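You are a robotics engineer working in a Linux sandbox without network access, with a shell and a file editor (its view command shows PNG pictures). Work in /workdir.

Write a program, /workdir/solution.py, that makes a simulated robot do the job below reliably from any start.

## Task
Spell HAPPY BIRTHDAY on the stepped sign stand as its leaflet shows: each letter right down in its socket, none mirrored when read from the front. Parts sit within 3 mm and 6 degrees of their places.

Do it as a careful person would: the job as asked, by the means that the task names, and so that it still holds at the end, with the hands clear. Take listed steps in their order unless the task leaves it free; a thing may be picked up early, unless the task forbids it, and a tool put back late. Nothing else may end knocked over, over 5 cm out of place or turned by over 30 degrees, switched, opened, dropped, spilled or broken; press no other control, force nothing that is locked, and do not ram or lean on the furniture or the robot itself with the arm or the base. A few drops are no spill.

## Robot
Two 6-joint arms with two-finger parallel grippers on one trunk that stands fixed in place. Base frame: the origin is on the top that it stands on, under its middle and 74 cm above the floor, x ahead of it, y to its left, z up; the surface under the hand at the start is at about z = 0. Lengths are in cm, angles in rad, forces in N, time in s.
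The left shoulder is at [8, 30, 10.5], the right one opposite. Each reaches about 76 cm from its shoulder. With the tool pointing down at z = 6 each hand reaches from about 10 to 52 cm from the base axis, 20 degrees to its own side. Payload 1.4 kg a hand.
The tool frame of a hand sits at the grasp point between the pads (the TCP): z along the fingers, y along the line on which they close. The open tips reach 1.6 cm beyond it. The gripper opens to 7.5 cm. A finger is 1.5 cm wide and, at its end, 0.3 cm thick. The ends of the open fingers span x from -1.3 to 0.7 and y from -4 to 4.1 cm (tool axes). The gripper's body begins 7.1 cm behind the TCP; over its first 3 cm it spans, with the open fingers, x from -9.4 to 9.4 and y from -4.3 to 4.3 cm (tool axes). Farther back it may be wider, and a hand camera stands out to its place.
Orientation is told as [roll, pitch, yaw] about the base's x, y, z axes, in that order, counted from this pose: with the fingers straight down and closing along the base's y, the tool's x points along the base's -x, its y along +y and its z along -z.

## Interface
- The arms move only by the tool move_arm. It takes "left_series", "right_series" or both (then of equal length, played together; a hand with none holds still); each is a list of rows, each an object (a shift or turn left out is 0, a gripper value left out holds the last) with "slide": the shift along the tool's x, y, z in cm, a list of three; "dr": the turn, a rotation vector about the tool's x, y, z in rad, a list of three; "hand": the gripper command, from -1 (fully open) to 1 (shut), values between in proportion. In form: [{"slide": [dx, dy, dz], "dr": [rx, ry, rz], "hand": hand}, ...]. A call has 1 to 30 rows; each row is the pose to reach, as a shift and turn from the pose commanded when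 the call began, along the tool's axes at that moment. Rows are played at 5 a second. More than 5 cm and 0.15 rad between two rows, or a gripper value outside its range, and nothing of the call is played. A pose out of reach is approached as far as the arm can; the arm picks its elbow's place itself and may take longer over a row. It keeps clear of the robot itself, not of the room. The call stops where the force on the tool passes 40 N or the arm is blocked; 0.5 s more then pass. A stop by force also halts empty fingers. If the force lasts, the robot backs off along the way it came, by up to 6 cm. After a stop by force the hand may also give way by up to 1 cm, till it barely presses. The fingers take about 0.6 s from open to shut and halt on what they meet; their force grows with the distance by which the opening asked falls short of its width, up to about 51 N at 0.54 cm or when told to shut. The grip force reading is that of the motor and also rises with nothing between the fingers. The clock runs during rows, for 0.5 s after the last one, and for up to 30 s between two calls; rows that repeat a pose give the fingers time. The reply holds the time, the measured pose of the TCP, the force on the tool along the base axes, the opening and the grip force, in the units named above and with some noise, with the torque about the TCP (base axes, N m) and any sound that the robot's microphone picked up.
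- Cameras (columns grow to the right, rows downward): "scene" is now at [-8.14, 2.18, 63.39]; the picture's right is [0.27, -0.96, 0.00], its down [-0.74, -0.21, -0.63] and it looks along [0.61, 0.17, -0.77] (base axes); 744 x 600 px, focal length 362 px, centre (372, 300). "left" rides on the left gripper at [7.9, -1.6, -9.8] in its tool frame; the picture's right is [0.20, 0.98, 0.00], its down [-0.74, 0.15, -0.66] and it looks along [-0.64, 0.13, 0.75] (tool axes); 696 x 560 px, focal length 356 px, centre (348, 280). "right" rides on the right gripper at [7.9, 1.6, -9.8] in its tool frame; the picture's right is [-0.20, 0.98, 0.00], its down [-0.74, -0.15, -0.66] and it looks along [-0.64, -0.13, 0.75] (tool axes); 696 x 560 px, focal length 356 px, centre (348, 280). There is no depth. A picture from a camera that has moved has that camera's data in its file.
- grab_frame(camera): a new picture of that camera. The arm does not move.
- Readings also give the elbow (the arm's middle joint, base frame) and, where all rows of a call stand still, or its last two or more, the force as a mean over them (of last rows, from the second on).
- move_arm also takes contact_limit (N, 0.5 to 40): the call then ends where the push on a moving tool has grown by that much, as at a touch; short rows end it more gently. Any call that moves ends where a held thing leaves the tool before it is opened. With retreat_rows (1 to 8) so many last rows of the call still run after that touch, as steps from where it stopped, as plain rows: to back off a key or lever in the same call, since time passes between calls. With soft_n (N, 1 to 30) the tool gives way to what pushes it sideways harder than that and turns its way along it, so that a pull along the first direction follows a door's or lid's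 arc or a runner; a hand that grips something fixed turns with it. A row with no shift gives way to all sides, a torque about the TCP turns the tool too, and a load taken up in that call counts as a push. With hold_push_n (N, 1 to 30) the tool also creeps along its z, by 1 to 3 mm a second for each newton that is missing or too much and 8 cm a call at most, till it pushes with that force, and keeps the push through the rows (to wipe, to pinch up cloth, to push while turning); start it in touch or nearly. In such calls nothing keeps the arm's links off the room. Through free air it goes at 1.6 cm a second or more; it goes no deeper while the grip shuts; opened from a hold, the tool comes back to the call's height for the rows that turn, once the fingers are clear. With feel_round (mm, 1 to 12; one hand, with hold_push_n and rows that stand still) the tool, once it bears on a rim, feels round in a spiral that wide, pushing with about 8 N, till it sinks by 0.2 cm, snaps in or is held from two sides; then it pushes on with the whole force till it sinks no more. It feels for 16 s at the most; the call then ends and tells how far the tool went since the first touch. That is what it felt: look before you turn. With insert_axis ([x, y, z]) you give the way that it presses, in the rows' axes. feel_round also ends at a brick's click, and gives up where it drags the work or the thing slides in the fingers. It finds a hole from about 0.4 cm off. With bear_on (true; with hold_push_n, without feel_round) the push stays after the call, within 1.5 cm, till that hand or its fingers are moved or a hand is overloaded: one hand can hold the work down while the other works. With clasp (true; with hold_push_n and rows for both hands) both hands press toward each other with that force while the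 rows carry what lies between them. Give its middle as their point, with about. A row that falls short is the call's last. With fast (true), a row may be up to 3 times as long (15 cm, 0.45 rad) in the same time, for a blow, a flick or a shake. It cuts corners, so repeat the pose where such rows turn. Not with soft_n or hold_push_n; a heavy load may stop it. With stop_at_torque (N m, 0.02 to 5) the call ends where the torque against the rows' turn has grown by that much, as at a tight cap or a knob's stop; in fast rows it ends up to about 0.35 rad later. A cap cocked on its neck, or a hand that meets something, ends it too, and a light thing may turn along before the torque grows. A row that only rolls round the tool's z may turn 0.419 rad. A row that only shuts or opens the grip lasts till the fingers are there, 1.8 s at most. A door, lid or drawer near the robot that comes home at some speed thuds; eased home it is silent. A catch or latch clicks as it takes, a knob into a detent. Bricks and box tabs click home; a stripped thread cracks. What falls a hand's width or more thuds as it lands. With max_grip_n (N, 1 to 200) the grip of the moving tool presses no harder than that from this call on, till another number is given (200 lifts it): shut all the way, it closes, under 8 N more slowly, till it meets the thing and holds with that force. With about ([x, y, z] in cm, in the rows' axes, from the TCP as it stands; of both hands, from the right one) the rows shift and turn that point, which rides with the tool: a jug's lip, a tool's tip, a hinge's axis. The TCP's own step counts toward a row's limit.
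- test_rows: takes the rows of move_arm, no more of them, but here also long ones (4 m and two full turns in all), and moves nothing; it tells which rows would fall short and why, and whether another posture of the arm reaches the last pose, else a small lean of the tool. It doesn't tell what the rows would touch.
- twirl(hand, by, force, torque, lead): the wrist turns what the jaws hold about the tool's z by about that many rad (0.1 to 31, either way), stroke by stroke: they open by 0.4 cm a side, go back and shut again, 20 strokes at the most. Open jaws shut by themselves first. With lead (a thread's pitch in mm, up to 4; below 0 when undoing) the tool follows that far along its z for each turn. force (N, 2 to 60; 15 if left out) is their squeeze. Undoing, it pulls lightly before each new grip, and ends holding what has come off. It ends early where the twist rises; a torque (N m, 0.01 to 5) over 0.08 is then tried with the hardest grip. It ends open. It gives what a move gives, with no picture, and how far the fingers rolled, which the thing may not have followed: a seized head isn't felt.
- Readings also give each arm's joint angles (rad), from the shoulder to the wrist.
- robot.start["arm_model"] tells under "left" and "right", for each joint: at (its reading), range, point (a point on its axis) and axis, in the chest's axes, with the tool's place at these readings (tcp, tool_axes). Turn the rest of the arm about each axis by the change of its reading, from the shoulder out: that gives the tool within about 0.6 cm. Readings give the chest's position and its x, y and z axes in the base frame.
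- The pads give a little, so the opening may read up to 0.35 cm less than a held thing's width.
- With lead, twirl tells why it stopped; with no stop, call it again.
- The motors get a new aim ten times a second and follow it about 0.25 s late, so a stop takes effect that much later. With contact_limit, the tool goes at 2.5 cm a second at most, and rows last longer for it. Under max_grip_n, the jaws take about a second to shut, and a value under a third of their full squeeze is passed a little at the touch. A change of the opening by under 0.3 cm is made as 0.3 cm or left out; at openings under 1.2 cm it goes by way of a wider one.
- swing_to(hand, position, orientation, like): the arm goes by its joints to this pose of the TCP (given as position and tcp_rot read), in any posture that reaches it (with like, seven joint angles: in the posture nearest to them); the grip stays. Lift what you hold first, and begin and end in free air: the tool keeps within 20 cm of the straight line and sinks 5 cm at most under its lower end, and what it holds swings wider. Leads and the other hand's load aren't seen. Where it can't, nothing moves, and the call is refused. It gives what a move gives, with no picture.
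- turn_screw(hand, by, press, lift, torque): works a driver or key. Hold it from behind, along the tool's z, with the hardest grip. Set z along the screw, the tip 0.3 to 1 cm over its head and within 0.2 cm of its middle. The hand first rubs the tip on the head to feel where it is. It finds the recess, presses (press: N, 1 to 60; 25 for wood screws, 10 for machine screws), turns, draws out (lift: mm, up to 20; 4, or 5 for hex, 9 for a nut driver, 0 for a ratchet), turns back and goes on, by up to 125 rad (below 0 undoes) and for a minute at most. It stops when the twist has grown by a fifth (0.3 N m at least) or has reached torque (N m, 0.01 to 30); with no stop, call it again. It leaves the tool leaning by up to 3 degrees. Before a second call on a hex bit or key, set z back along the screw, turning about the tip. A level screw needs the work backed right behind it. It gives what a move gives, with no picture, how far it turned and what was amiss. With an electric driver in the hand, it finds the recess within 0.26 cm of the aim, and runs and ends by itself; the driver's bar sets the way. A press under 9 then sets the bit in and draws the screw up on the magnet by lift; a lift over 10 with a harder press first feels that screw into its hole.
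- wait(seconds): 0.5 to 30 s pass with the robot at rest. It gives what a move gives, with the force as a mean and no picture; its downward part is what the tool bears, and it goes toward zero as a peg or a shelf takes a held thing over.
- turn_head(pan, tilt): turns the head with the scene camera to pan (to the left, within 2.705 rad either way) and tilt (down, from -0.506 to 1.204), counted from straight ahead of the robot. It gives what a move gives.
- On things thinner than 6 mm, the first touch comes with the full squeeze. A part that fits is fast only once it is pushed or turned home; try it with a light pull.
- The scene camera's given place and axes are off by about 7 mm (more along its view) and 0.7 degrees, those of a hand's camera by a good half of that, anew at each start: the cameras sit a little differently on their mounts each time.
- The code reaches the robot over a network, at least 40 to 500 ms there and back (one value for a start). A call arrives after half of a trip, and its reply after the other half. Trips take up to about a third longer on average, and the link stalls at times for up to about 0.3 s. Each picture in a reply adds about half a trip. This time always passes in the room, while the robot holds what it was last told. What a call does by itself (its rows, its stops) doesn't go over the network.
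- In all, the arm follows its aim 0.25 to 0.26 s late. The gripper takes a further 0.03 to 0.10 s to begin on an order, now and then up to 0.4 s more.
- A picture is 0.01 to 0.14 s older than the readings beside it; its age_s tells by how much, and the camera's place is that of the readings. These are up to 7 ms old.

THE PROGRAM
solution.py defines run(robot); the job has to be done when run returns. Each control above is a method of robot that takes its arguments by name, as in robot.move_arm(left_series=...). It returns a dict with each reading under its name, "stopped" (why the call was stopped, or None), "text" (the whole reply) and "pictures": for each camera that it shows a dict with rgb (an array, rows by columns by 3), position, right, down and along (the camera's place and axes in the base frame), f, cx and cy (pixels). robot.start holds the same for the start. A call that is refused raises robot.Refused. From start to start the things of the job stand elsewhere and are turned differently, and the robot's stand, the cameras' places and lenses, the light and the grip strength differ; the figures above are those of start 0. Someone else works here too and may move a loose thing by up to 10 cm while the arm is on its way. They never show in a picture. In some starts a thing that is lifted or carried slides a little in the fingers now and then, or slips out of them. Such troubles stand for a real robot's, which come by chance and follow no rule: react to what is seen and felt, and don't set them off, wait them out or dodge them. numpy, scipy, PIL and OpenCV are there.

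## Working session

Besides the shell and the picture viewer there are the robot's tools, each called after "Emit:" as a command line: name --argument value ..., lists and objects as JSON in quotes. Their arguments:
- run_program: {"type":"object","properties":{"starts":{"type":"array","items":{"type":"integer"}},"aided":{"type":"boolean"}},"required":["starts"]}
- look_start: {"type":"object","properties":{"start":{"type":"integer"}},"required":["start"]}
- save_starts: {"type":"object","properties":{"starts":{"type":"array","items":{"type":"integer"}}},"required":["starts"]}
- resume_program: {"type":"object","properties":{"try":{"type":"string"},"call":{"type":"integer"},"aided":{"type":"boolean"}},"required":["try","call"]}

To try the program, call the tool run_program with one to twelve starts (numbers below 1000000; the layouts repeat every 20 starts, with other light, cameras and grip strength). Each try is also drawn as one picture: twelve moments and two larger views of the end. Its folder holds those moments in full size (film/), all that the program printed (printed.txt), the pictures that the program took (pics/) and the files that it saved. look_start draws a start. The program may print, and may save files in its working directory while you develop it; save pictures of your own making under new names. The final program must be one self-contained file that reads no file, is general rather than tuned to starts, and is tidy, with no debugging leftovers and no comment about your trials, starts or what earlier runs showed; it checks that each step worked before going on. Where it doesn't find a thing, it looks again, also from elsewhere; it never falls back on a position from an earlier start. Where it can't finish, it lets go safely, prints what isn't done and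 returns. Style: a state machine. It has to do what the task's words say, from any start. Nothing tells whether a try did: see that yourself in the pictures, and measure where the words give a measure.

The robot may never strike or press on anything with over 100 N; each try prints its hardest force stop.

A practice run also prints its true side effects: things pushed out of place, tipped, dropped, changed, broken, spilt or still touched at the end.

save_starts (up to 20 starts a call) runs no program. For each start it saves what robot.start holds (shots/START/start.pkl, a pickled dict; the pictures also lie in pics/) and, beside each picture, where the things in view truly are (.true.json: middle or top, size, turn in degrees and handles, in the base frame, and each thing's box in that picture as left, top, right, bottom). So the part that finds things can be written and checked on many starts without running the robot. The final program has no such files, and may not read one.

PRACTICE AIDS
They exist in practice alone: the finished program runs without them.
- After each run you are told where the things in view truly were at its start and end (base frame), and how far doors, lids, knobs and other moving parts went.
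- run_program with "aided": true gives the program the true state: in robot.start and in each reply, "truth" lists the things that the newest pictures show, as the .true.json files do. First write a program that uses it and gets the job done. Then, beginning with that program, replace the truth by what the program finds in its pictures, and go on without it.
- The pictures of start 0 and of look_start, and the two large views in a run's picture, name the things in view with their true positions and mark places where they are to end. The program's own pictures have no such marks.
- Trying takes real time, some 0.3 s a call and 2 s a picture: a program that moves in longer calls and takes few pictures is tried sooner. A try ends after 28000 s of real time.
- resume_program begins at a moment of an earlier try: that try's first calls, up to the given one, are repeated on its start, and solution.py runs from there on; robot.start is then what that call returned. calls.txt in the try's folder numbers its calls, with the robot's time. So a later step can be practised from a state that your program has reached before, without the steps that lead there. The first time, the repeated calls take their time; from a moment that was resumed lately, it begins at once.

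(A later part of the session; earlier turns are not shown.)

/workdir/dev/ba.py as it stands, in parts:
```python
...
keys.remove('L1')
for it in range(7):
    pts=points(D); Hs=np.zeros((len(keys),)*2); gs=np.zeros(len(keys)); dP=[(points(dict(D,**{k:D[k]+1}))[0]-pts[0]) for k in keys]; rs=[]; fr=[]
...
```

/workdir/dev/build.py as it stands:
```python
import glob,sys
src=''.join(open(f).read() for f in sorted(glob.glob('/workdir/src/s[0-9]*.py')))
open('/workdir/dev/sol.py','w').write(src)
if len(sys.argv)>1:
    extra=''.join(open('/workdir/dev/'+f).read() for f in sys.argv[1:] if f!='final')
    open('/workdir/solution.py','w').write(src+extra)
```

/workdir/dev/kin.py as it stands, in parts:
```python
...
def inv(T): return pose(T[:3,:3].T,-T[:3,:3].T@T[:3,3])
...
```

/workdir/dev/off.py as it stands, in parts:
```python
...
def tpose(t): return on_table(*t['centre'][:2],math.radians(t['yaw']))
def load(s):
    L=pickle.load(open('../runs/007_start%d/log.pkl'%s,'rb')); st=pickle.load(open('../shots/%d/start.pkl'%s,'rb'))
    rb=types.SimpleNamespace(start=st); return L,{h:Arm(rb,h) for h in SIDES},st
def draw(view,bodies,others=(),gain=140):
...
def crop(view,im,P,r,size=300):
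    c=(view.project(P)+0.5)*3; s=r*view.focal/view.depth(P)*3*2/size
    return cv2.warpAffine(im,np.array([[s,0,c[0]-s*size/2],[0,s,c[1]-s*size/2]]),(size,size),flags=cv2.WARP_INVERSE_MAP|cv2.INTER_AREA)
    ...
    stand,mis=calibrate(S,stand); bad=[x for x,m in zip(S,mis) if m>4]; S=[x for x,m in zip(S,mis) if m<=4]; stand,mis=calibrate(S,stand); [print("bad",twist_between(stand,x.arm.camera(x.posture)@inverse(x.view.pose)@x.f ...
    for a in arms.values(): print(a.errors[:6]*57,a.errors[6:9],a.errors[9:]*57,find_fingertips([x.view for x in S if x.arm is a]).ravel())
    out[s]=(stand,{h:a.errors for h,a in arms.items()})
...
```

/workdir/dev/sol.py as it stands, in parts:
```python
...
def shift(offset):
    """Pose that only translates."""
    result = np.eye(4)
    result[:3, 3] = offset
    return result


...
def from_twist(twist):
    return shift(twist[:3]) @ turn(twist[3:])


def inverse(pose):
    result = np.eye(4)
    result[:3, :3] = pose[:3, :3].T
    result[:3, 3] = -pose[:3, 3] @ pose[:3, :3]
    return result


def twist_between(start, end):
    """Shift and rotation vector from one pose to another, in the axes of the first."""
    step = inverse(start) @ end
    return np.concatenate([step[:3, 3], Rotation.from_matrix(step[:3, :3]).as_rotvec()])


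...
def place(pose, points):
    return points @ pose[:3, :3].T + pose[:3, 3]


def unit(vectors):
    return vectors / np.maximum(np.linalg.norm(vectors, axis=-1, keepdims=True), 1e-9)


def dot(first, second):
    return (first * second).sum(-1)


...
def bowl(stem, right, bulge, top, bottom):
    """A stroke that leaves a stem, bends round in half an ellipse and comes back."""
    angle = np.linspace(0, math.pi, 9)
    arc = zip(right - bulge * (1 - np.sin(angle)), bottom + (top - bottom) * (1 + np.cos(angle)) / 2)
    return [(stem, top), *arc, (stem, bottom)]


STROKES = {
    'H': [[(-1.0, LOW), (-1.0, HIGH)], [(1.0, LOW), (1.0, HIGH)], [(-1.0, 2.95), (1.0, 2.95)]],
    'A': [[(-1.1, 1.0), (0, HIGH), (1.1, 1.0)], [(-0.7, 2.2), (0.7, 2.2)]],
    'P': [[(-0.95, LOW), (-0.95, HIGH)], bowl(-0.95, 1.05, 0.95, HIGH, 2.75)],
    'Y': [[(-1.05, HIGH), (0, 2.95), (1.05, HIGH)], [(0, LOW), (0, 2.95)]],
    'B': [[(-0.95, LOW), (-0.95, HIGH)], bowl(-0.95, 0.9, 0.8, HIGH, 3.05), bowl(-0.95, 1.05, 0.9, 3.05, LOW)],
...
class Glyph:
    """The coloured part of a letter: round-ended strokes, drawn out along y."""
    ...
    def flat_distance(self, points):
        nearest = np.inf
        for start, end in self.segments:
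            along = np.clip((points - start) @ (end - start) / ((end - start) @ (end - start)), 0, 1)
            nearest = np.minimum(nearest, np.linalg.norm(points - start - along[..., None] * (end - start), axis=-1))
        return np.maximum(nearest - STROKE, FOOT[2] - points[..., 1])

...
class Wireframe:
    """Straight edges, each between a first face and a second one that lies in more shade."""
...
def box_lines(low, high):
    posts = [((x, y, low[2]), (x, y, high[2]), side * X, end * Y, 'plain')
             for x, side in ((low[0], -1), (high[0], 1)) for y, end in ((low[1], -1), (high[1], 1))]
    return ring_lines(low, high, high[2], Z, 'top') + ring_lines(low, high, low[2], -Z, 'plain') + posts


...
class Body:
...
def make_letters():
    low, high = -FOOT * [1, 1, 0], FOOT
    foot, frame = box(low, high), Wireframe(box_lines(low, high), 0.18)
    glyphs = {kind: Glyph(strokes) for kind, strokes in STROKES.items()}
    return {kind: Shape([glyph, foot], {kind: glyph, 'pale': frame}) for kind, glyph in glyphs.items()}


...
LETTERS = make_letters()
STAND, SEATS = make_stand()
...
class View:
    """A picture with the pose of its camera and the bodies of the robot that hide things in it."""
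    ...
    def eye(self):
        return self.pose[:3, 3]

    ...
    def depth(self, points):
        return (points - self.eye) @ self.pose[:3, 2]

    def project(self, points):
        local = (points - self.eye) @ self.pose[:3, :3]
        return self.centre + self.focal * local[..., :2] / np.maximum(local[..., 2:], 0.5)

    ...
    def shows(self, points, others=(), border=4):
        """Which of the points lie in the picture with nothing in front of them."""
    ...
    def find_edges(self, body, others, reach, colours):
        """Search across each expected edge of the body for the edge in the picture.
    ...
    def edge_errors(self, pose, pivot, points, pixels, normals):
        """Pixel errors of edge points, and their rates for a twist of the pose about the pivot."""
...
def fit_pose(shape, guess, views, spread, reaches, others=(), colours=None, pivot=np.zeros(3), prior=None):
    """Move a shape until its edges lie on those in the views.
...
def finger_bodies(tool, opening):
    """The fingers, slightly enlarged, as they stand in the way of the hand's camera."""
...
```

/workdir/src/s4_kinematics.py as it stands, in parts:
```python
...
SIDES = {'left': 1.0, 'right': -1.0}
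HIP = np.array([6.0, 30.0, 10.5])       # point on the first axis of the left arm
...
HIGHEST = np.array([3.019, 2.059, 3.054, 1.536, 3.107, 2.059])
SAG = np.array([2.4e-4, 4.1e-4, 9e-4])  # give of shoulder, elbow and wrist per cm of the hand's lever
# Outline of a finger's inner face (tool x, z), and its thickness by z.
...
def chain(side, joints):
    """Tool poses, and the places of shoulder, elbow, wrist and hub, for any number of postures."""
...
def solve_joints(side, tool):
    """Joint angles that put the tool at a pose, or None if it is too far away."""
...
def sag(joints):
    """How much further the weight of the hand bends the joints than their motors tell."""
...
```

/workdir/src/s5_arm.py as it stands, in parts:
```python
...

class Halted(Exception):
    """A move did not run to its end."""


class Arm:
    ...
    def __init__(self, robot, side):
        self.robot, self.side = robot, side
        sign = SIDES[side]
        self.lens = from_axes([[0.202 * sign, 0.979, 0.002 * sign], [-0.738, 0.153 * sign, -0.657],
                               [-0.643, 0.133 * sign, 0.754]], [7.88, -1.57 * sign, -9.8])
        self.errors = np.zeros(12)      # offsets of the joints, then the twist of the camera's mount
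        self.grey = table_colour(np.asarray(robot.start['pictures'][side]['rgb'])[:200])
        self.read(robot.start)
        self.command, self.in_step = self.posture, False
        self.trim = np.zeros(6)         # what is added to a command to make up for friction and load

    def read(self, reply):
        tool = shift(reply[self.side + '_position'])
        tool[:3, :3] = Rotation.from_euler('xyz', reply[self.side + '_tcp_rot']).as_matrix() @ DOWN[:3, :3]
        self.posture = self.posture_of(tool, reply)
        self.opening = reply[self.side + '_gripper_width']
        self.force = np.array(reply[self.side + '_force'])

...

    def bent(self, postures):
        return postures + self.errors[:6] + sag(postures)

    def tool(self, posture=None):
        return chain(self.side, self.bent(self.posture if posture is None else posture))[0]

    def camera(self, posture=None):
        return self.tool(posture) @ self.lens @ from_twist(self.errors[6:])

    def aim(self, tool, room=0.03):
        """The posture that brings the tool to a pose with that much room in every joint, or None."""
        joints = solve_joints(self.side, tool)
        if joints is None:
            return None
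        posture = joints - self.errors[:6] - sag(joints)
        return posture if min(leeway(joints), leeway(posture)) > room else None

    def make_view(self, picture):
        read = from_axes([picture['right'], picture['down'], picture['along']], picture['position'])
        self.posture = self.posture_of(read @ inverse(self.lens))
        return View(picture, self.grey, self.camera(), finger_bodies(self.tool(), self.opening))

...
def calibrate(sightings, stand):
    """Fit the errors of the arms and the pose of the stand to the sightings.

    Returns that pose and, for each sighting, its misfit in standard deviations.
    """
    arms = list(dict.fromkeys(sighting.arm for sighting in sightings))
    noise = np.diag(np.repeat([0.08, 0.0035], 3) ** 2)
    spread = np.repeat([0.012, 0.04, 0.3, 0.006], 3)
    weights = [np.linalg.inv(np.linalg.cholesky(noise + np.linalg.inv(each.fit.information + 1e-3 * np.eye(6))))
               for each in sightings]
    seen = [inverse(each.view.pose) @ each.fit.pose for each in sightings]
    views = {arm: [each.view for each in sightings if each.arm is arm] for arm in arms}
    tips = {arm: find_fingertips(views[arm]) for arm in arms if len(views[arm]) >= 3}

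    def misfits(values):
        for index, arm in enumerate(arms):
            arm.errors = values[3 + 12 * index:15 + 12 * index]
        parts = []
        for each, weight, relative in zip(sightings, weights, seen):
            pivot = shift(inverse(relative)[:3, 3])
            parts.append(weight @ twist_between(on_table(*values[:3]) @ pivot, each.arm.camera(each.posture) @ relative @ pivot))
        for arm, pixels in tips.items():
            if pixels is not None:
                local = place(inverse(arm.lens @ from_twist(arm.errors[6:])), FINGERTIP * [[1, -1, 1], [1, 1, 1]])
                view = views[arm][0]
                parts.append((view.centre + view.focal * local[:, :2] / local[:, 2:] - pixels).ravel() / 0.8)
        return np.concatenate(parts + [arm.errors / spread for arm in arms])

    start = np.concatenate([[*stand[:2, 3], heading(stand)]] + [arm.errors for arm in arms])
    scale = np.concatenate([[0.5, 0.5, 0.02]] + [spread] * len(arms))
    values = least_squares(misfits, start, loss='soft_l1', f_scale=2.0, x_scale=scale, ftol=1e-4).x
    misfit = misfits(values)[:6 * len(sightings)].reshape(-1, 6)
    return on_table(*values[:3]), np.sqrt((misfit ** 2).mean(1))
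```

```bash
cd /workdir/src; python - <<'EOF'
import re
s=open('s5_arm.py').read()
s=s.replace('''        self.errors = np.zeros(12)      # offsets of the joints, then the twist of the camera's mount
''','''        self.set_errors(np.zeros(len(ERROR_SPREAD)))
''')
s=s.replace('''    def read(self, reply):''','''    def set_errors(self, errors):
        self.errors, self.offsets = errors, errors[:6]
        self.mount = self.lens @ from_twist(errors[6:12])
        hip = shift(HIP * [1, SIDES[self.side], 0])
        self.base = hip @ from_twist(np.append(errors[12:], 0)) @ inverse(hip)

    def read(self, reply):''')
s=s.replace('''    def bent(self, postures):
        return postures + self.errors[:6] + sag(postures)

    def tool(self, posture=None):
        return chain(self.side, self.bent(self.posture if posture is None else posture))[0]

    def camera(self, posture=None):
        return self.tool(posture) @ self.lens @ from_twist(self.errors[6:])
''','''    def frames(self, postures):
        tools, points = chain(self.side, postures + self.offsets + sag(postures))
        return self.base @ tools, place(self.base, points)

    def tool(self, posture=None):
        return self.frames(self.posture if posture is None else posture)[0]

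    def camera(self, posture=None):
        return self.tool(posture) @ self.mount
''')
s=s.replace('''        joints = solve_joints(self.side, tool)
        if joints is None:
            return None
        posture = joints - self.errors[:6] - sag(joints)''','''        joints = solve_joints(self.side, inverse(self.base) @ tool)
        if joints is None:
            return None
        posture = joints - self.offsets - sag(joints - self.offsets)''')
s=s.replace('''    spread = np.repeat([0.012, 0.04, 0.3, 0.006], 3)
''','')
s=s.replace('''        for index, arm in enumerate(arms):
            arm.errors = values[3 + 12 * index:15 + 12 * index]
''','''        for arm, errors in zip(arms, np.split(values[3:], len(arms))):
            arm.set_errors(errors)
''')
s=s.replace("inverse(arm.lens @ from_twist(arm.errors[6:]))","inverse(arm.mount)")
s=s.replace("arm.errors / spread","arm.errors / ERROR_SPREAD").replace("[spread] * len(arms)","[ERROR_SPREAD] * len(arms)")
s=s.replace('''

class Halted''','''# Usual size of an arm's errors: joint offsets, twist of the camera's mount, shift and tilt of the base.
ERROR_SPREAD = np.concatenate([np.repeat([0.008, 0.04, 0.3, 0.006], 3), [1.0, 0.6, 0.2, 0.015, 0.015]])


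class Halted''')
s=s.replace("np.repeat([0.08, 0.0035], 3)","np.repeat([0.06, 0.0025], 3)")
open('s5_arm.py','w').write(s)
s=open('s4_kinematics.py').read()
s=s.replace("[2.4e-4, 4.1e-4, 9e-4]","[2.2e-4, 1.5e-4, 7e-4]")
open('s4_kinematics.py','w').write(s)
EOF
cd ../dev; python build.py; sed -i 's/a.errors\[9:\]\*57/a.errors[9:12]*57,a.errors[12:15],a.errors[15:]*57/; s/\[print("bad".*for x in bad\]; //' off.py; python off.py | grep -v "^29\|^30"
cat > gl.py <<'EOF'
from off import *
cal=pickle.load(open('cal.pkl','rb')); items=[]
for s in (3,10,15):
    L,arms,st=load(s); stand=cal[s][0]; Wt=tpose([t for t in L[-1]['truth'] if 'stand' in t['name']][0]); A=stand@inverse(Wt)
    for h in arms: arms[h].set_errors(cal[s][1][h])
    for l in L:
        if l['cam'] not in arms: continue
        a=arms[l['cam']]; v=a.make_view(l['pic'])
        B=[(t['name'][8].upper(),Body(LETTERS[t['name'][8].upper()],A@tpose(t))) for t in l['truth'] if 'letter' in t['name']]
        for k,b in B:
            d=np.linalg.norm(b.middle-v.eye); oth=[o for _,o in B if o is not b]+[Body(STAND,stand)]
            if d>27 or not v.shows(place(b.pose,np.array([[0,0,0.5],[0,0,5.]])),border=10).all(): continue
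            f=fit_pose(b.shape,b.pose,[v],[1,1,0.5,0.03,0.03,0.2],(12,8,5,3,3),oth,[k],pivot=2.5*Z)
            c=v.project(b.middle); r=int(4.5*v.focal/v.depth(b.middle)); lo=np.maximum(c-r,0).astype(int); hi=np.minimum(c+r,v.size).astype(int)
            p=dict(l['pic'],rgb=l['pic']['rgb'][lo[1]:hi[1],lo[0]:hi[0]].copy(),cx=l['pic']['cx']-lo[0],cy=l['pic']['cy']-lo[1])
            items.append(dict(s=s,h=a.side,k=k,pic=p,grey=a.grey,cam=v.pose,tool=a.tool(),pose=f.pose,true=b.pose,share=f.share,hits=f.hits,d=d,oth=[(kk,o.pose) for kk,o in B if o is not b],stand=stand))
pickle.dump(items,open('items.pkl','wb'))
for k in LETTERS:
    I=[i for i in items if i['k']==k]; print(k,len(I),np.median([i['share'] for i in I]).round(2),np.median([i['hits'] for i in I]),np.median([twist_between(i['true'],i['pose']) for i in I],0))
EOF
python gl.py
```

```text
3 scene 681 0.8753213367609255 [37.46   6.221] -87.29305261421796 0.3365058898925781 ([38.9, 6.9, 3.4], -87.0)
[39.701  7.096] -87.44977423377124 [1.1 0.4 0.8 0.7 0.5 0.7 0.9 0.5 0.8 0.4 0.8 0.7 0.4 0.4 0.6 0.7 1.4 0.3 0.5 0.4 0.4 0.3 0.3 0.9 0.5 0.7 0.2 1. ] 4.484222650527954
[-0.284 -0.235  0.025 -0.392 -0.399  1.219] [-0.25  -0.069 -0.6  ] [0.129 0.142 0.147] [ 0.795  0.198 -0.193] [ 0.367 -0.72 ] [253.733 220.5   448.824 253.5  ]
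[-0.112 -0.108 -0.235 -4.029 -0.885  1.991] [ 0.386 -0.335 -0.474] [ 0.157 -0.74  -0.471] [-0.795 -0.198 -0.066] [-0.342 -0.884] [246.095 259.5   442.609 227.5  ]
10 scene 666 0.8560411311053985 [38.153  8.998] -85.95108197291232 0.17752480506896973 ([38.1, 9.1, 3.4], -86.0)
[38.03   8.636] -86.7205954716733 [0.9 0.7 0.3 0.4 0.7 0.6 0.7 0.8 0.7 0.7 0.9 0.8 0.8 0.3 0.6 0.3 0.4 1.1 0.3 0.5 1.  0.5 0.5 0.4 0.5 0.5 0.5] 4.979665994644165
[ 0.231  0.052 -0.229 -2.439 -1.25  -0.561] [-0.159  0.11  -0.023] [ 0.508 -0.203 -0.388] [-0.835  0.073 -0.091] [ 0.314 -0.882] [250.412 214.5   452.696 251.5  ]
[ 0.056  0.01  -0.071  2.7    2.081 -1.449] [-0.182  0.302 -0.086] [ 0.075 -0.028  0.101] [ 0.835 -0.073 -0.058] [-0.354 -0.621] [252.36 243.5  456.5  206.5 ]
15 scene 676 0.8688946015424165 [40.679  8.588] -92.76729805606742 0.33884286880493164 ([41.0, 8.4, 3.4], -92.0)
[40.189  8.787] -91.87390531819554 [0.7 1.2 0.5 0.8 0.6 0.8 1.3 0.5 0.9 0.6 0.9 1.4 0.5 0.8 0.6 1.  0.6 0.5 0.8 0.8 0.9 0.5 0.6 0.6 0.4 0.5 0.4 0.6 0.9] 3.143460273742676
[ 0.006 -0.1    0.325  1.514  0.729 -1.588] [ 0.028  0.231 -0.164] [0.072 0.356 0.243] [-0.056  0.1   -0.197] [ 0.053 -0.732] [242.143 210.5   443.192 244.5  ]
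[-0.006 -0.229  0.195  0.924 -0.866  2.085] [0.218 0.235 0.162] [ 0.157 -0.001  0.175] [ 0.056 -0.1   -0.228] [-0.049 -0.792] [241.591 245.5   446.714 207.5  ]
H 55 0.88 89.0 [ 0.003  0.035  0.196 -0.     0.002  0.01 ]
A 27 0.93 74.0 [ 0.025  0.027  0.172  0.001 -0.002  0.005]
P 46 0.86 65.0 [-0.085 -0.014  0.244  0.004 -0.001  0.003]
Y 83 0.92 72.0 [-0.039 -0.1    0.365 -0.    -0.002  0.002]
B 39 0.91 70.0 [-0.077 -0.039  0.267 -0.    -0.     0.011]
I 13 0.94 75.0 [ 0.068  0.17   0.319 -0.012  0.008  0.005]
R 94 0.86 77.0 [-0.065 -0.091  0.26   0.     0.002  0.007]
T 57 0.9 69.0 [0.021 0.047 0.195 0.    0.001 0.012]
D 36 0.77 59.5 [-0.239  0.101  0.255 -0.005  0.001  0.015]
```

```bash
cd /workdir/dev; cat > gl2.py <<'EOF'
from off import *
items=pickle.load(open('items.pkl','rb'))
for i in items:
    i['v']=View(i['pic'],i['grey'],i['cam'],finger_bodies(i['tool'],7.5)); i['o']=[Body(LETTERS[k],p) for k,p in i['oth']]+[Body(STAND,i['stand'])]
rows=[]
for k in LETTERS:
    I=sorted([i for i in items if i['k']==k and i['share']>0.6],key=lambda i:i['d'])[:12:2]; ims=[]
    for i in I:
        f=fit_pose(LETTERS[k],i['pose'],[i['v']],[1,1,0.5,0.02,0.02,0.2],(3,3),i['o'],pivot=2.5*Z); b=Body(LETTERS[k],f.pose)
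        ims.append(crop(i['v'],draw(i['v'],[b],i['o']),b.middle,3.3,330))
    rows.append(np.hstack((ims+[0*ims[0]]*6)[:6]))
cv2.imwrite('../view/a.jpg',np.vstack(rows[:5])); cv2.imwrite('../view/b.jpg',np.vstack(rows[5:]))
EOF
python gl2.py
```

```text
(no output)
```

View /workdir/view/a.jpg

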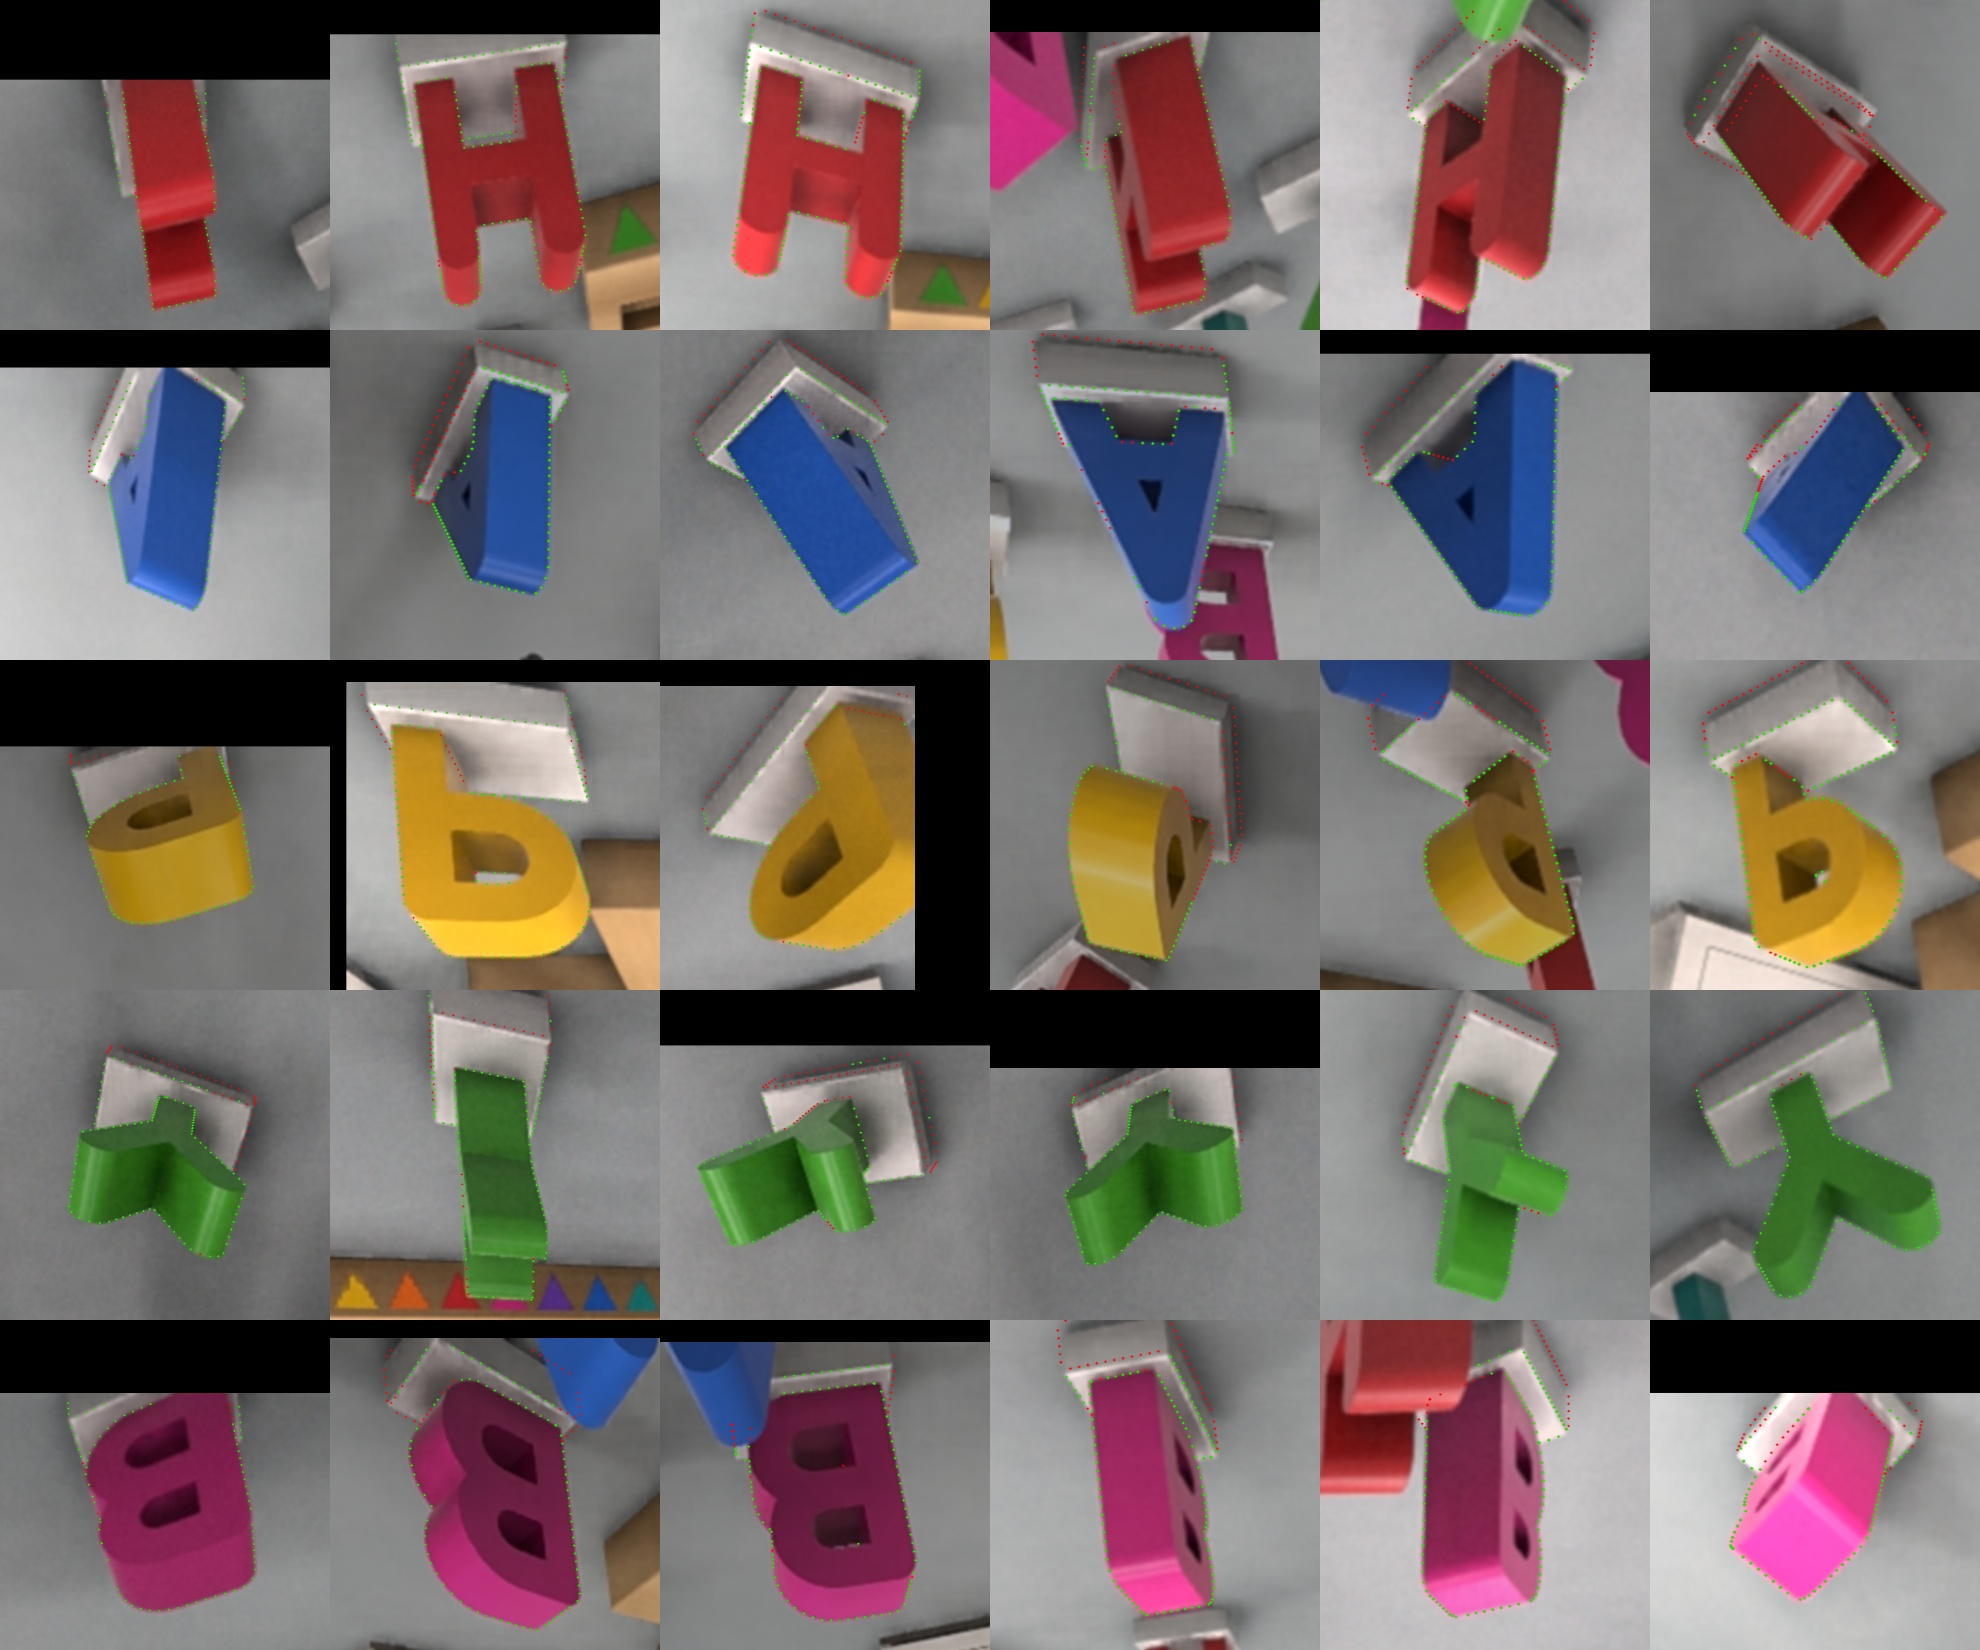

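```bash
cd /workdir/dev; cat > gl3.py <<'EOF'
from off import *
items=[i for i in pickle.load(open('items.pkl','rb')) if i['share']>0.65 and i['d']<25]
for i in items:
    i['v']=View(i['pic'],i['grey'],i['cam'],finger_bodies(i['tool'],7.5)); i['o']=[Body(LETTERS[k],p) for k,p in i['oth']]+[Body(STAND,i['stand'])]
D=dict(t=0.62,r=0.39,hi=4.65,lo=1.3,fz=1.0,fy=1.0,fb=0.0,Hx=1.0,Hb=2.95,Ax=1.1,Ab=2.2,Ps=-0.95,Pr=1.05,Pb=0.95,Pz=2.75,Yx=1.05,Yz=2.95,Bs=-0.95,B1=0.9,B1b=0.8,Bz=3.05,B2=1.05,B2b=0.9,Ix=0.55,Rs=-0.95,Rr=1.0,Rb=0.85,Rz=2.95,Rl=0.1,Rm=1.05,Tx=1.1,Ds=-0.95,Dr=1.05,Db=1.4)
def strokes(D):
    g=types.SimpleNamespace(**D); L,H=g.lo,g.hi
    return {'H':[[(-g.Hx,L),(-g.Hx,H)],[(g.Hx,L),(g.Hx,H)],[(-g.Hx,g.Hb),(g.Hx,g.Hb)]],
    'A':[[(-g.Ax,L),(0,H),(g.Ax,L)],[(-0.7,g.Ab),(0.7,g.Ab)]],
    'P':[[(g.Ps,L),(g.Ps,H)],bowl(g.Ps,g.Pr,g.Pb,H,g.Pz)],
    'Y':[[(-g.Yx,H),(0,g.Yz),(g.Yx,H)],[(0,L),(0,g.Yz)]],
    'B':[[(g.Bs,L),(g.Bs,H)],bowl(g.Bs,g.B1,g.B1b,H,g.Bz),bowl(g.Bs,g.B2,g.B2b,g.Bz,L)],
    'I':[[(0,L),(0,H)],[(-g.Ix,H),(g.Ix,H)],[(-g.Ix,L),(g.Ix,L)]],
    'R':[[(g.Rs,L),(g.Rs,H)],bowl(g.Rs,g.Rr,g.Rb,H,g.Rz),[(g.Rl,g.Rz),(g.Rm,L)]],
    'T':[[(0,L),(0,H)],[(-g.Tx,H),(g.Tx,H)]],
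    'D':[[(g.Ds,L),(g.Ds,H)],bowl(g.Ds,g.Dr,g.Db,H,L)]}
D['Ax']=1.02
def setup(D):
    sol.HALF_THICK=D['t']; sol.STROKE=D['r']; sol.HIGH=D['hi']; sol.FOOT=np.array([1.6,D['fy'],D['fz']]); sol.STROKES=strokes(D)
def sdf(D,k,P):
    setup(D); o=types.SimpleNamespace(segments=np.array([p for s in sol.STROKES[k] for p in zip(s,s[1:])],float)); return Glyph.flat_distance(o,P[:,::2])
keys=[k for k in D if k!='hi']
import collections
for it in range(5):
    setup(D); LL=make_letters(); lo=np.array([-1.6,-D['fy'],D['fb']]); fr=Wireframe(box_lines(lo,sol.FOOT),0.18)
    Hs=np.eye(len(keys))*100.;gs=0; allr=[]; fg=collections.defaultdict(list)
    for i in items:
        k=i['k']; S=LL[k]; S.rims['pale']=fr; v=i['v']; setup(D); sp=np.array([1,1,0.5,0.01,0.01,0.2])
        i['pose']=fit_pose(S,i['pose'],[v],sp,(4,3),i['o'],pivot=2.5*Z,prior=i['true']@shift(0.2*Z)).pose
        As=[];Bs=[];es=[];ws=[]
        for col in (k,'pale'):
            setup(D); P,uv,n,_=v.find_edges(Body(S,i['pose']),i['o'],3,[col]); e,A=v.edge_errors(i['pose'],2.5*Z,P,uv,n); B=np.zeros((len(e),len(keys)))
            if col==k:
                s0=sdf(D,k,P); N=unit(np.column_stack([sdf(D,k,P+1e-4*a)-s0 for a in np.eye(3)])); an=dot(N,A[:,:3])
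                for j,key in enumerate(keys):
                    if key[0].islower() or key[0]==k: B[:,j]=-(sdf(dict(D,**{key:D[key]+1e-4}),k,P)-s0)/1e-4*an
                B[:,keys.index('t')]=np.sign(P[:,1])*(abs(P[:,1])>D['t']-1e-3)*A[:,1]; w=1
            else:
                B[:,keys.index('fy')]=np.sign(P[:,1])*(abs(P[:,1])>D['fy']-1e-3)*A[:,1]; B[:,keys.index('fz')]=(P[:,2]>D['fz']-1e-3)*A[:,2]; B[:,keys.index('fb')]=(P[:,2]<D['fb']+1e-3)*A[:,2]
                for p,ee,a in zip(P,e,A): fg[round(p[2],1)].append(ee/np.linalg.norm(a[:3]))
            As.append(A);Bs.append(B);es.append(e)
        A,B,e=map(np.concatenate,(As,Bs,es)); wt=1/(1+(e/0.9)**2)**2; allr.append(e)
        AA=np.linalg.inv(A.T@(A*wt[:,None])+np.diag(sp**-2)); AB=A.T@(B*wt[:,None]); Hs=Hs+B.T@(B*wt[:,None])-AB.T@AA@AB; gs=gs+B.T@(wt*e)
    for k,d in zip(keys,-1.3*np.linalg.solve(Hs,gs)): D[k]+=d
    print(np.median(abs(np.concatenate(allr))).round(3),{k:round(float(x),3) for k,x in D.items()} if it>2 else '')
print({k:(len(v),np.median(v).round(3)) for k,v in sorted(fg.items())})
for s in (3,10,15):
  for h in SIDES:
    I=[i for i in items if i['s']==s and i['h']==h]
    if len(I)>8:
        P=np.array([(inverse(i['stand'])@i['pose'])[:3,3] for i in I]); A=np.column_stack([np.ones(len(P)),P[:,:2]]); x=np.linalg.lstsq(A,P[:,2],rcond=None)[0]; print(s,h,len(I),P.mean(0),x*[1,57,57],(P[:,2]-A@x).std())
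EOF
python gl3.py
```

```text
0.243 
0.173 
0.157 
0.153 {'t': 0.636, 'r': 0.394, 'hi': 4.65, 'lo': 1.2, 'fz': 0.977, 'fy': 1.007, 'fb': 0.189, 'Hx': 0.993, 'Hb': 2.971, 'Ax': 1.06, 'Ab': 2.159, 'Ps': -0.987, 'Pr': 1.039, 'Pb': 0.925, 'Pz': 2.768, 'Yx': 1.086, 'Yz': 2.861, 'Bs': -0.991, 'B1': 0.886, 'B1b': 0.84, 'Bz': 3.176, 'B2': 1.047, 'B2b': 1.263, 'Ix': 0.587, 'Rs': -0.989, 'Rr': 0.981, 'Rb': 0.848, 'Rz': 2.848, 'Rl': -0.042, 'Rm': 1.006, 'Tx': 1.084, 'Ds': -0.988, 'Dr': 1.089, 'Db': 1.713}
0.153 {'t': 0.637, 'r': 0.394, 'hi': 4.65, 'lo': 1.189, 'fz': 0.971, 'fy': 1.008, 'fb': 0.181, 'Hx': 0.994, 'Hb': 2.968, 'Ax': 1.065, 'Ab': 2.155, 'Ps': -0.989, 'Pr': 1.041, 'Pb': 0.929, 'Pz': 2.764, 'Yx': 1.087, 'Yz': 2.855, 'Bs': -0.989, 'B1': 0.889, 'B1b': 0.838, 'Bz': 3.192, 'B2': 1.052, 'B2b': 1.289, 'Ix': 0.586, 'Rs': -0.988, 'Rr': 0.985, 'Rb': 0.851, 'Rz': 2.848, 'Rl': -0.045, 'Rm': 1.011, 'Tx': 1.085, 'Ds': -0.988, 'Dr': 1.09, 'Db': 1.705}
{np.float64(0.2): (6900, np.float64(0.002)), np.float64(0.3): (324, np.float64(0.021)), np.float64(0.5): (340, np.float64(0.017)), np.float64(0.7): (371, np.float64(0.016)), np.float64(0.8): (436, np.float64(0.022)), np.float64(1.0): (11974, np.float64(-0.003))}
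3 left 40 [-13.702  -9.979   0.152] [0.2   0.005 0.269] 0.08791480429331475
3 right 53 [14.332 -8.935  0.162] [ 0.193 -0.047  0.12 ] 0.046857453806154886
10 left 68 [ -4.542 -11.205   0.162] [0.228 0.12  0.289] 0.060077144517625664
10 right 52 [  9.074 -13.049   0.163] [0.223 0.027 0.281] 0.05557548466916745
15 left 68 [ -6.549 -14.416   0.142] [0.185 0.025 0.158] 0.04622987456864796
15 right 66 [15.728 -7.892  0.157] [ 0.175 -0.01   0.112] 0.055929395079486584
```

```bash
cd /workdir/dev; python - <<'EOF'
s=open('gl3.py').read()
s=s.replace("D['Ax']=1.02","D.update({'t': 0.637, 'r': 0.394, 'hi': 4.65, 'lo': 1.189, 'fz': 0.971, 'fy': 1.008, 'fb': 0.181, 'Hx': 0.994, 'Hb': 2.968, 'Ax': 1.065, 'Ab': 2.155, 'Ps': -0.989, 'Pr': 1.041, 'Pb': 0.929, 'Pz': 2.764, 'Yx': 1.087, 'Yz': 2.855, 'Bs': -0.989, 'B1': 0.889, 'B1b': 0.838, 'Bz': 3.192, 'B2': 1.052, 'B2b': 1.289, 'Ix': 0.586, 'Rs': -0.988, 'Rr': 0.985, 'Rb': 0.851, 'Rz': 2.848, 'Rl': -0.045, 'Rm': 1.011, 'Tx': 1.085, 'Ds': -0.988, 'Dr': 1.09, 'Db': 1.705,'fx':1.6,'B2b':1.1})")
s=s.replace("np.array([1.6,D['fy']","np.array([D['fx'],D['fy']").replace("np.array([-1.6,-D['fy']","np.array([-D['fx'],-D['fy']").replace("keys=[k for k in D if k!='hi']","keys=list(D)")
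s=s.replace("sp=np.array([1,1,0.5,0.01,0.01,0.2])","sp=np.array([1,1,0.02,0.004,0.004,0.2])").replace("i['true']@shift(0.2*Z)","i['true']")
s=s.replace("B[:,keys.index('fy')]=","B[:,keys.index('fx')]=np.sign(P[:,0])*(abs(P[:,0])>D['fx']-1e-3)*A[:,0]; B[:,keys.index('fy')]=")
s=s.replace("gs=gs+B.T@(wt*e)","gs=gs+B.T@(wt*e)").replace("range(5)","range(9)").replace("if it>2","if it>6").replace("-1.3*","-1.0*")
open('gl3.py','w').write(s)
EOF
python gl3.py
```

```text
0.241 
0.186 
0.362 
0.513 
0.498 
0.473 
0.425 
0.294 {'t': 0.689, 'r': 0.436, 'hi': 3.812, 'lo': 0.162, 'fz': -0.221, 'fy': 1.096, 'fb': -1.091, 'Hx': 1.085, 'Hb': 2.705, 'Ax': 1.102, 'Ab': 2.212, 'Ps': -1.105, 'Pr': 1.036, 'Pb': 0.952, 'Pz': 2.746, 'Yx': 1.187, 'Yz': 3.499, 'Bs': -1.109, 'B1': 0.849, 'B1b': 0.893, 'Bz': 3.262, 'B2': 1.031, 'B2b': 1.242, 'Ix': 0.641, 'Rs': -1.081, 'Rr': 0.996, 'Rb': 1.182, 'Rz': 2.537, 'Rl': -0.481, 'Rm': 1.068, 'Tx': 1.19, 'Ds': -1.037, 'Dr': 1.156, 'Db': 1.873, 'fx': 1.736}
0.343 {'t': 0.632, 'r': 0.379, 'hi': 4.871, 'lo': 1.376, 'fz': 1.031, 'fy': 0.98, 'fb': 0.01, 'Hx': 0.958, 'Hb': 3.638, 'Ax': 1.066, 'Ab': 2.998, 'Ps': -0.95, 'Pr': 0.983, 'Pb': 1.045, 'Pz': 3.639, 'Yx': 1.059, 'Yz': 4.267, 'Bs': -0.751, 'B1': 1.077, 'B1b': 0.895, 'Bz': 3.957, 'B2': 1.24, 'B2b': 1.054, 'Ix': 0.624, 'Rs': -0.926, 'Rr': 0.997, 'Rb': 1.043, 'Rz': 3.549, 'Rl': -0.284, 'Rm': 1.071, 'Tx': 1.08, 'Ds': -1.162, 'Dr': 0.959, 'Db': 1.851, 'fx': 1.525}
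{np.float64(-1.1): (377, np.float64(0.073)), np.float64(-0.9): (41, np.float64(0.062)), np.float64(-0.7): (51, np.float64(0.065)), np.float64(-0.6): (69, np.float64(0.066)), np.float64(-0.4): (80, np.float64(0.06)), np.float64(-0.2): (1531, np.float64(0.034))}
3 left 40 [-13.697  -9.851  -0.   ] [-0.     0.    -0.001] 0.0004172522919526204
3 right 53 [14.345 -8.852 -0.   ] [-0.  0.  0.] 0.00046730669556945437
10 left 68 [ -4.377 -11.163  -0.   ] [-0.  0. -0.] 0.00047276136205851645
10 right 52 [  8.982 -12.984  -0.   ] [-0.  0. -0.] 0.0004342874139819774
15 left 68 [ -6.466 -14.291  -0.   ] [-0.001 -0.001 -0.001] 0.000422532851734295
15 right 66 [15.735 -7.821  0.   ] [ 0. -0.  0.] 0.00034155207904255545
```

```bash
cd /workdir/dev; python - <<'EOF'
s=open('gl3.py').read()
s=s.replace("gs=gs+B.T@(wt*e)","gs=gs+B.T@(wt*e)-AB.T@AA@(A.T@(wt*e)-twist_between(i['pose']@shift(2.5*Z),i['true']@shift(2.5*Z))*sp**-2)")
s=s.replace("sp=np.array([1,1,0.02,0.004,0.004,0.2])","sp=np.array([1,1,0.04,0.004,0.004,0.2])").replace("range(9)","range(7)").replace("if it>6","if it>4")
open('gl3.py','w').write(s)
EOF
python gl3.py
```

```text
0.227 
0.175 
0.167 
0.167 
0.166 
0.165 {'t': 0.638, 'r': 0.393, 'hi': 4.781, 'lo': 1.291, 'fz': 1.101, 'fy': 1.008, 'fb': 0.309, 'Hx': 0.994, 'Hb': 3.093, 'Ax': 1.071, 'Ab': 2.28, 'Ps': -0.997, 'Pr': 1.041, 'Pb': 0.902, 'Pz': 2.897, 'Yx': 1.087, 'Yz': 2.98, 'Bs': -0.991, 'B1': 0.888, 'B1b': 0.814, 'Bz': 3.371, 'B2': 1.054, 'B2b': 1.325, 'Ix': 0.588, 'Rs': -0.994, 'Rr': 0.988, 'Rb': 0.835, 'Rz': 2.982, 'Rl': -0.034, 'Rm': 1.016, 'Tx': 1.084, 'Ds': -0.987, 'Dr': 1.097, 'Db': 1.646, 'fx': 1.599}
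0.166 {'t': 0.638, 'r': 0.393, 'hi': 4.772, 'lo': 1.282, 'fz': 1.088, 'fy': 1.009, 'fb': 0.295, 'Hx': 0.996, 'Hb': 3.082, 'Ax': 1.072, 'Ab': 2.272, 'Ps': -0.997, 'Pr': 1.042, 'Pb': 0.902, 'Pz': 2.887, 'Yx': 1.088, 'Yz': 2.966, 'Bs': -0.994, 'B1': 0.888, 'B1b': 0.817, 'Bz': 3.358, 'B2': 1.055, 'B2b': 1.33, 'Ix': 0.588, 'Rs': -0.995, 'Rr': 0.99, 'Rb': 0.836, 'Rz': 2.971, 'Rl': -0.038, 'Rm': 1.019, 'Tx': 1.085, 'Ds': -0.989, 'Dr': 1.098, 'Db': 1.634, 'fx': 1.6}
{np.float64(0.3): (6887, np.float64(0.003)), np.float64(0.5): (322, np.float64(0.02)), np.float64(0.6): (342, np.float64(0.014)), np.float64(0.8): (373, np.float64(0.013)), np.float64(0.9): (438, np.float64(0.019)), np.float64(1.1): (11953, np.float64(-0.005))}
3 left 40 [-13.704  -9.982  -0.   ] [ 0.002 -0.011  0.029] 0.009473452451828011
3 right 53 [14.33  -8.921  0.003] [ 0.007 -0.008  0.016] 0.011415375688100771
10 left 68 [ -4.529 -11.193   0.001] [0.007 0.004 0.025] 0.009832134089391415
10 right 52 [  9.057 -13.025   0.001] [0.013 0.016 0.063] 0.011767676396303314
15 left 68 [ -6.544 -14.404  -0.003] [0.004 0.007 0.025] 0.008289669568739822
15 right 66 [15.735 -7.868  0.001] [ 0.007 -0.011  0.028] 0.012135571671332815
```

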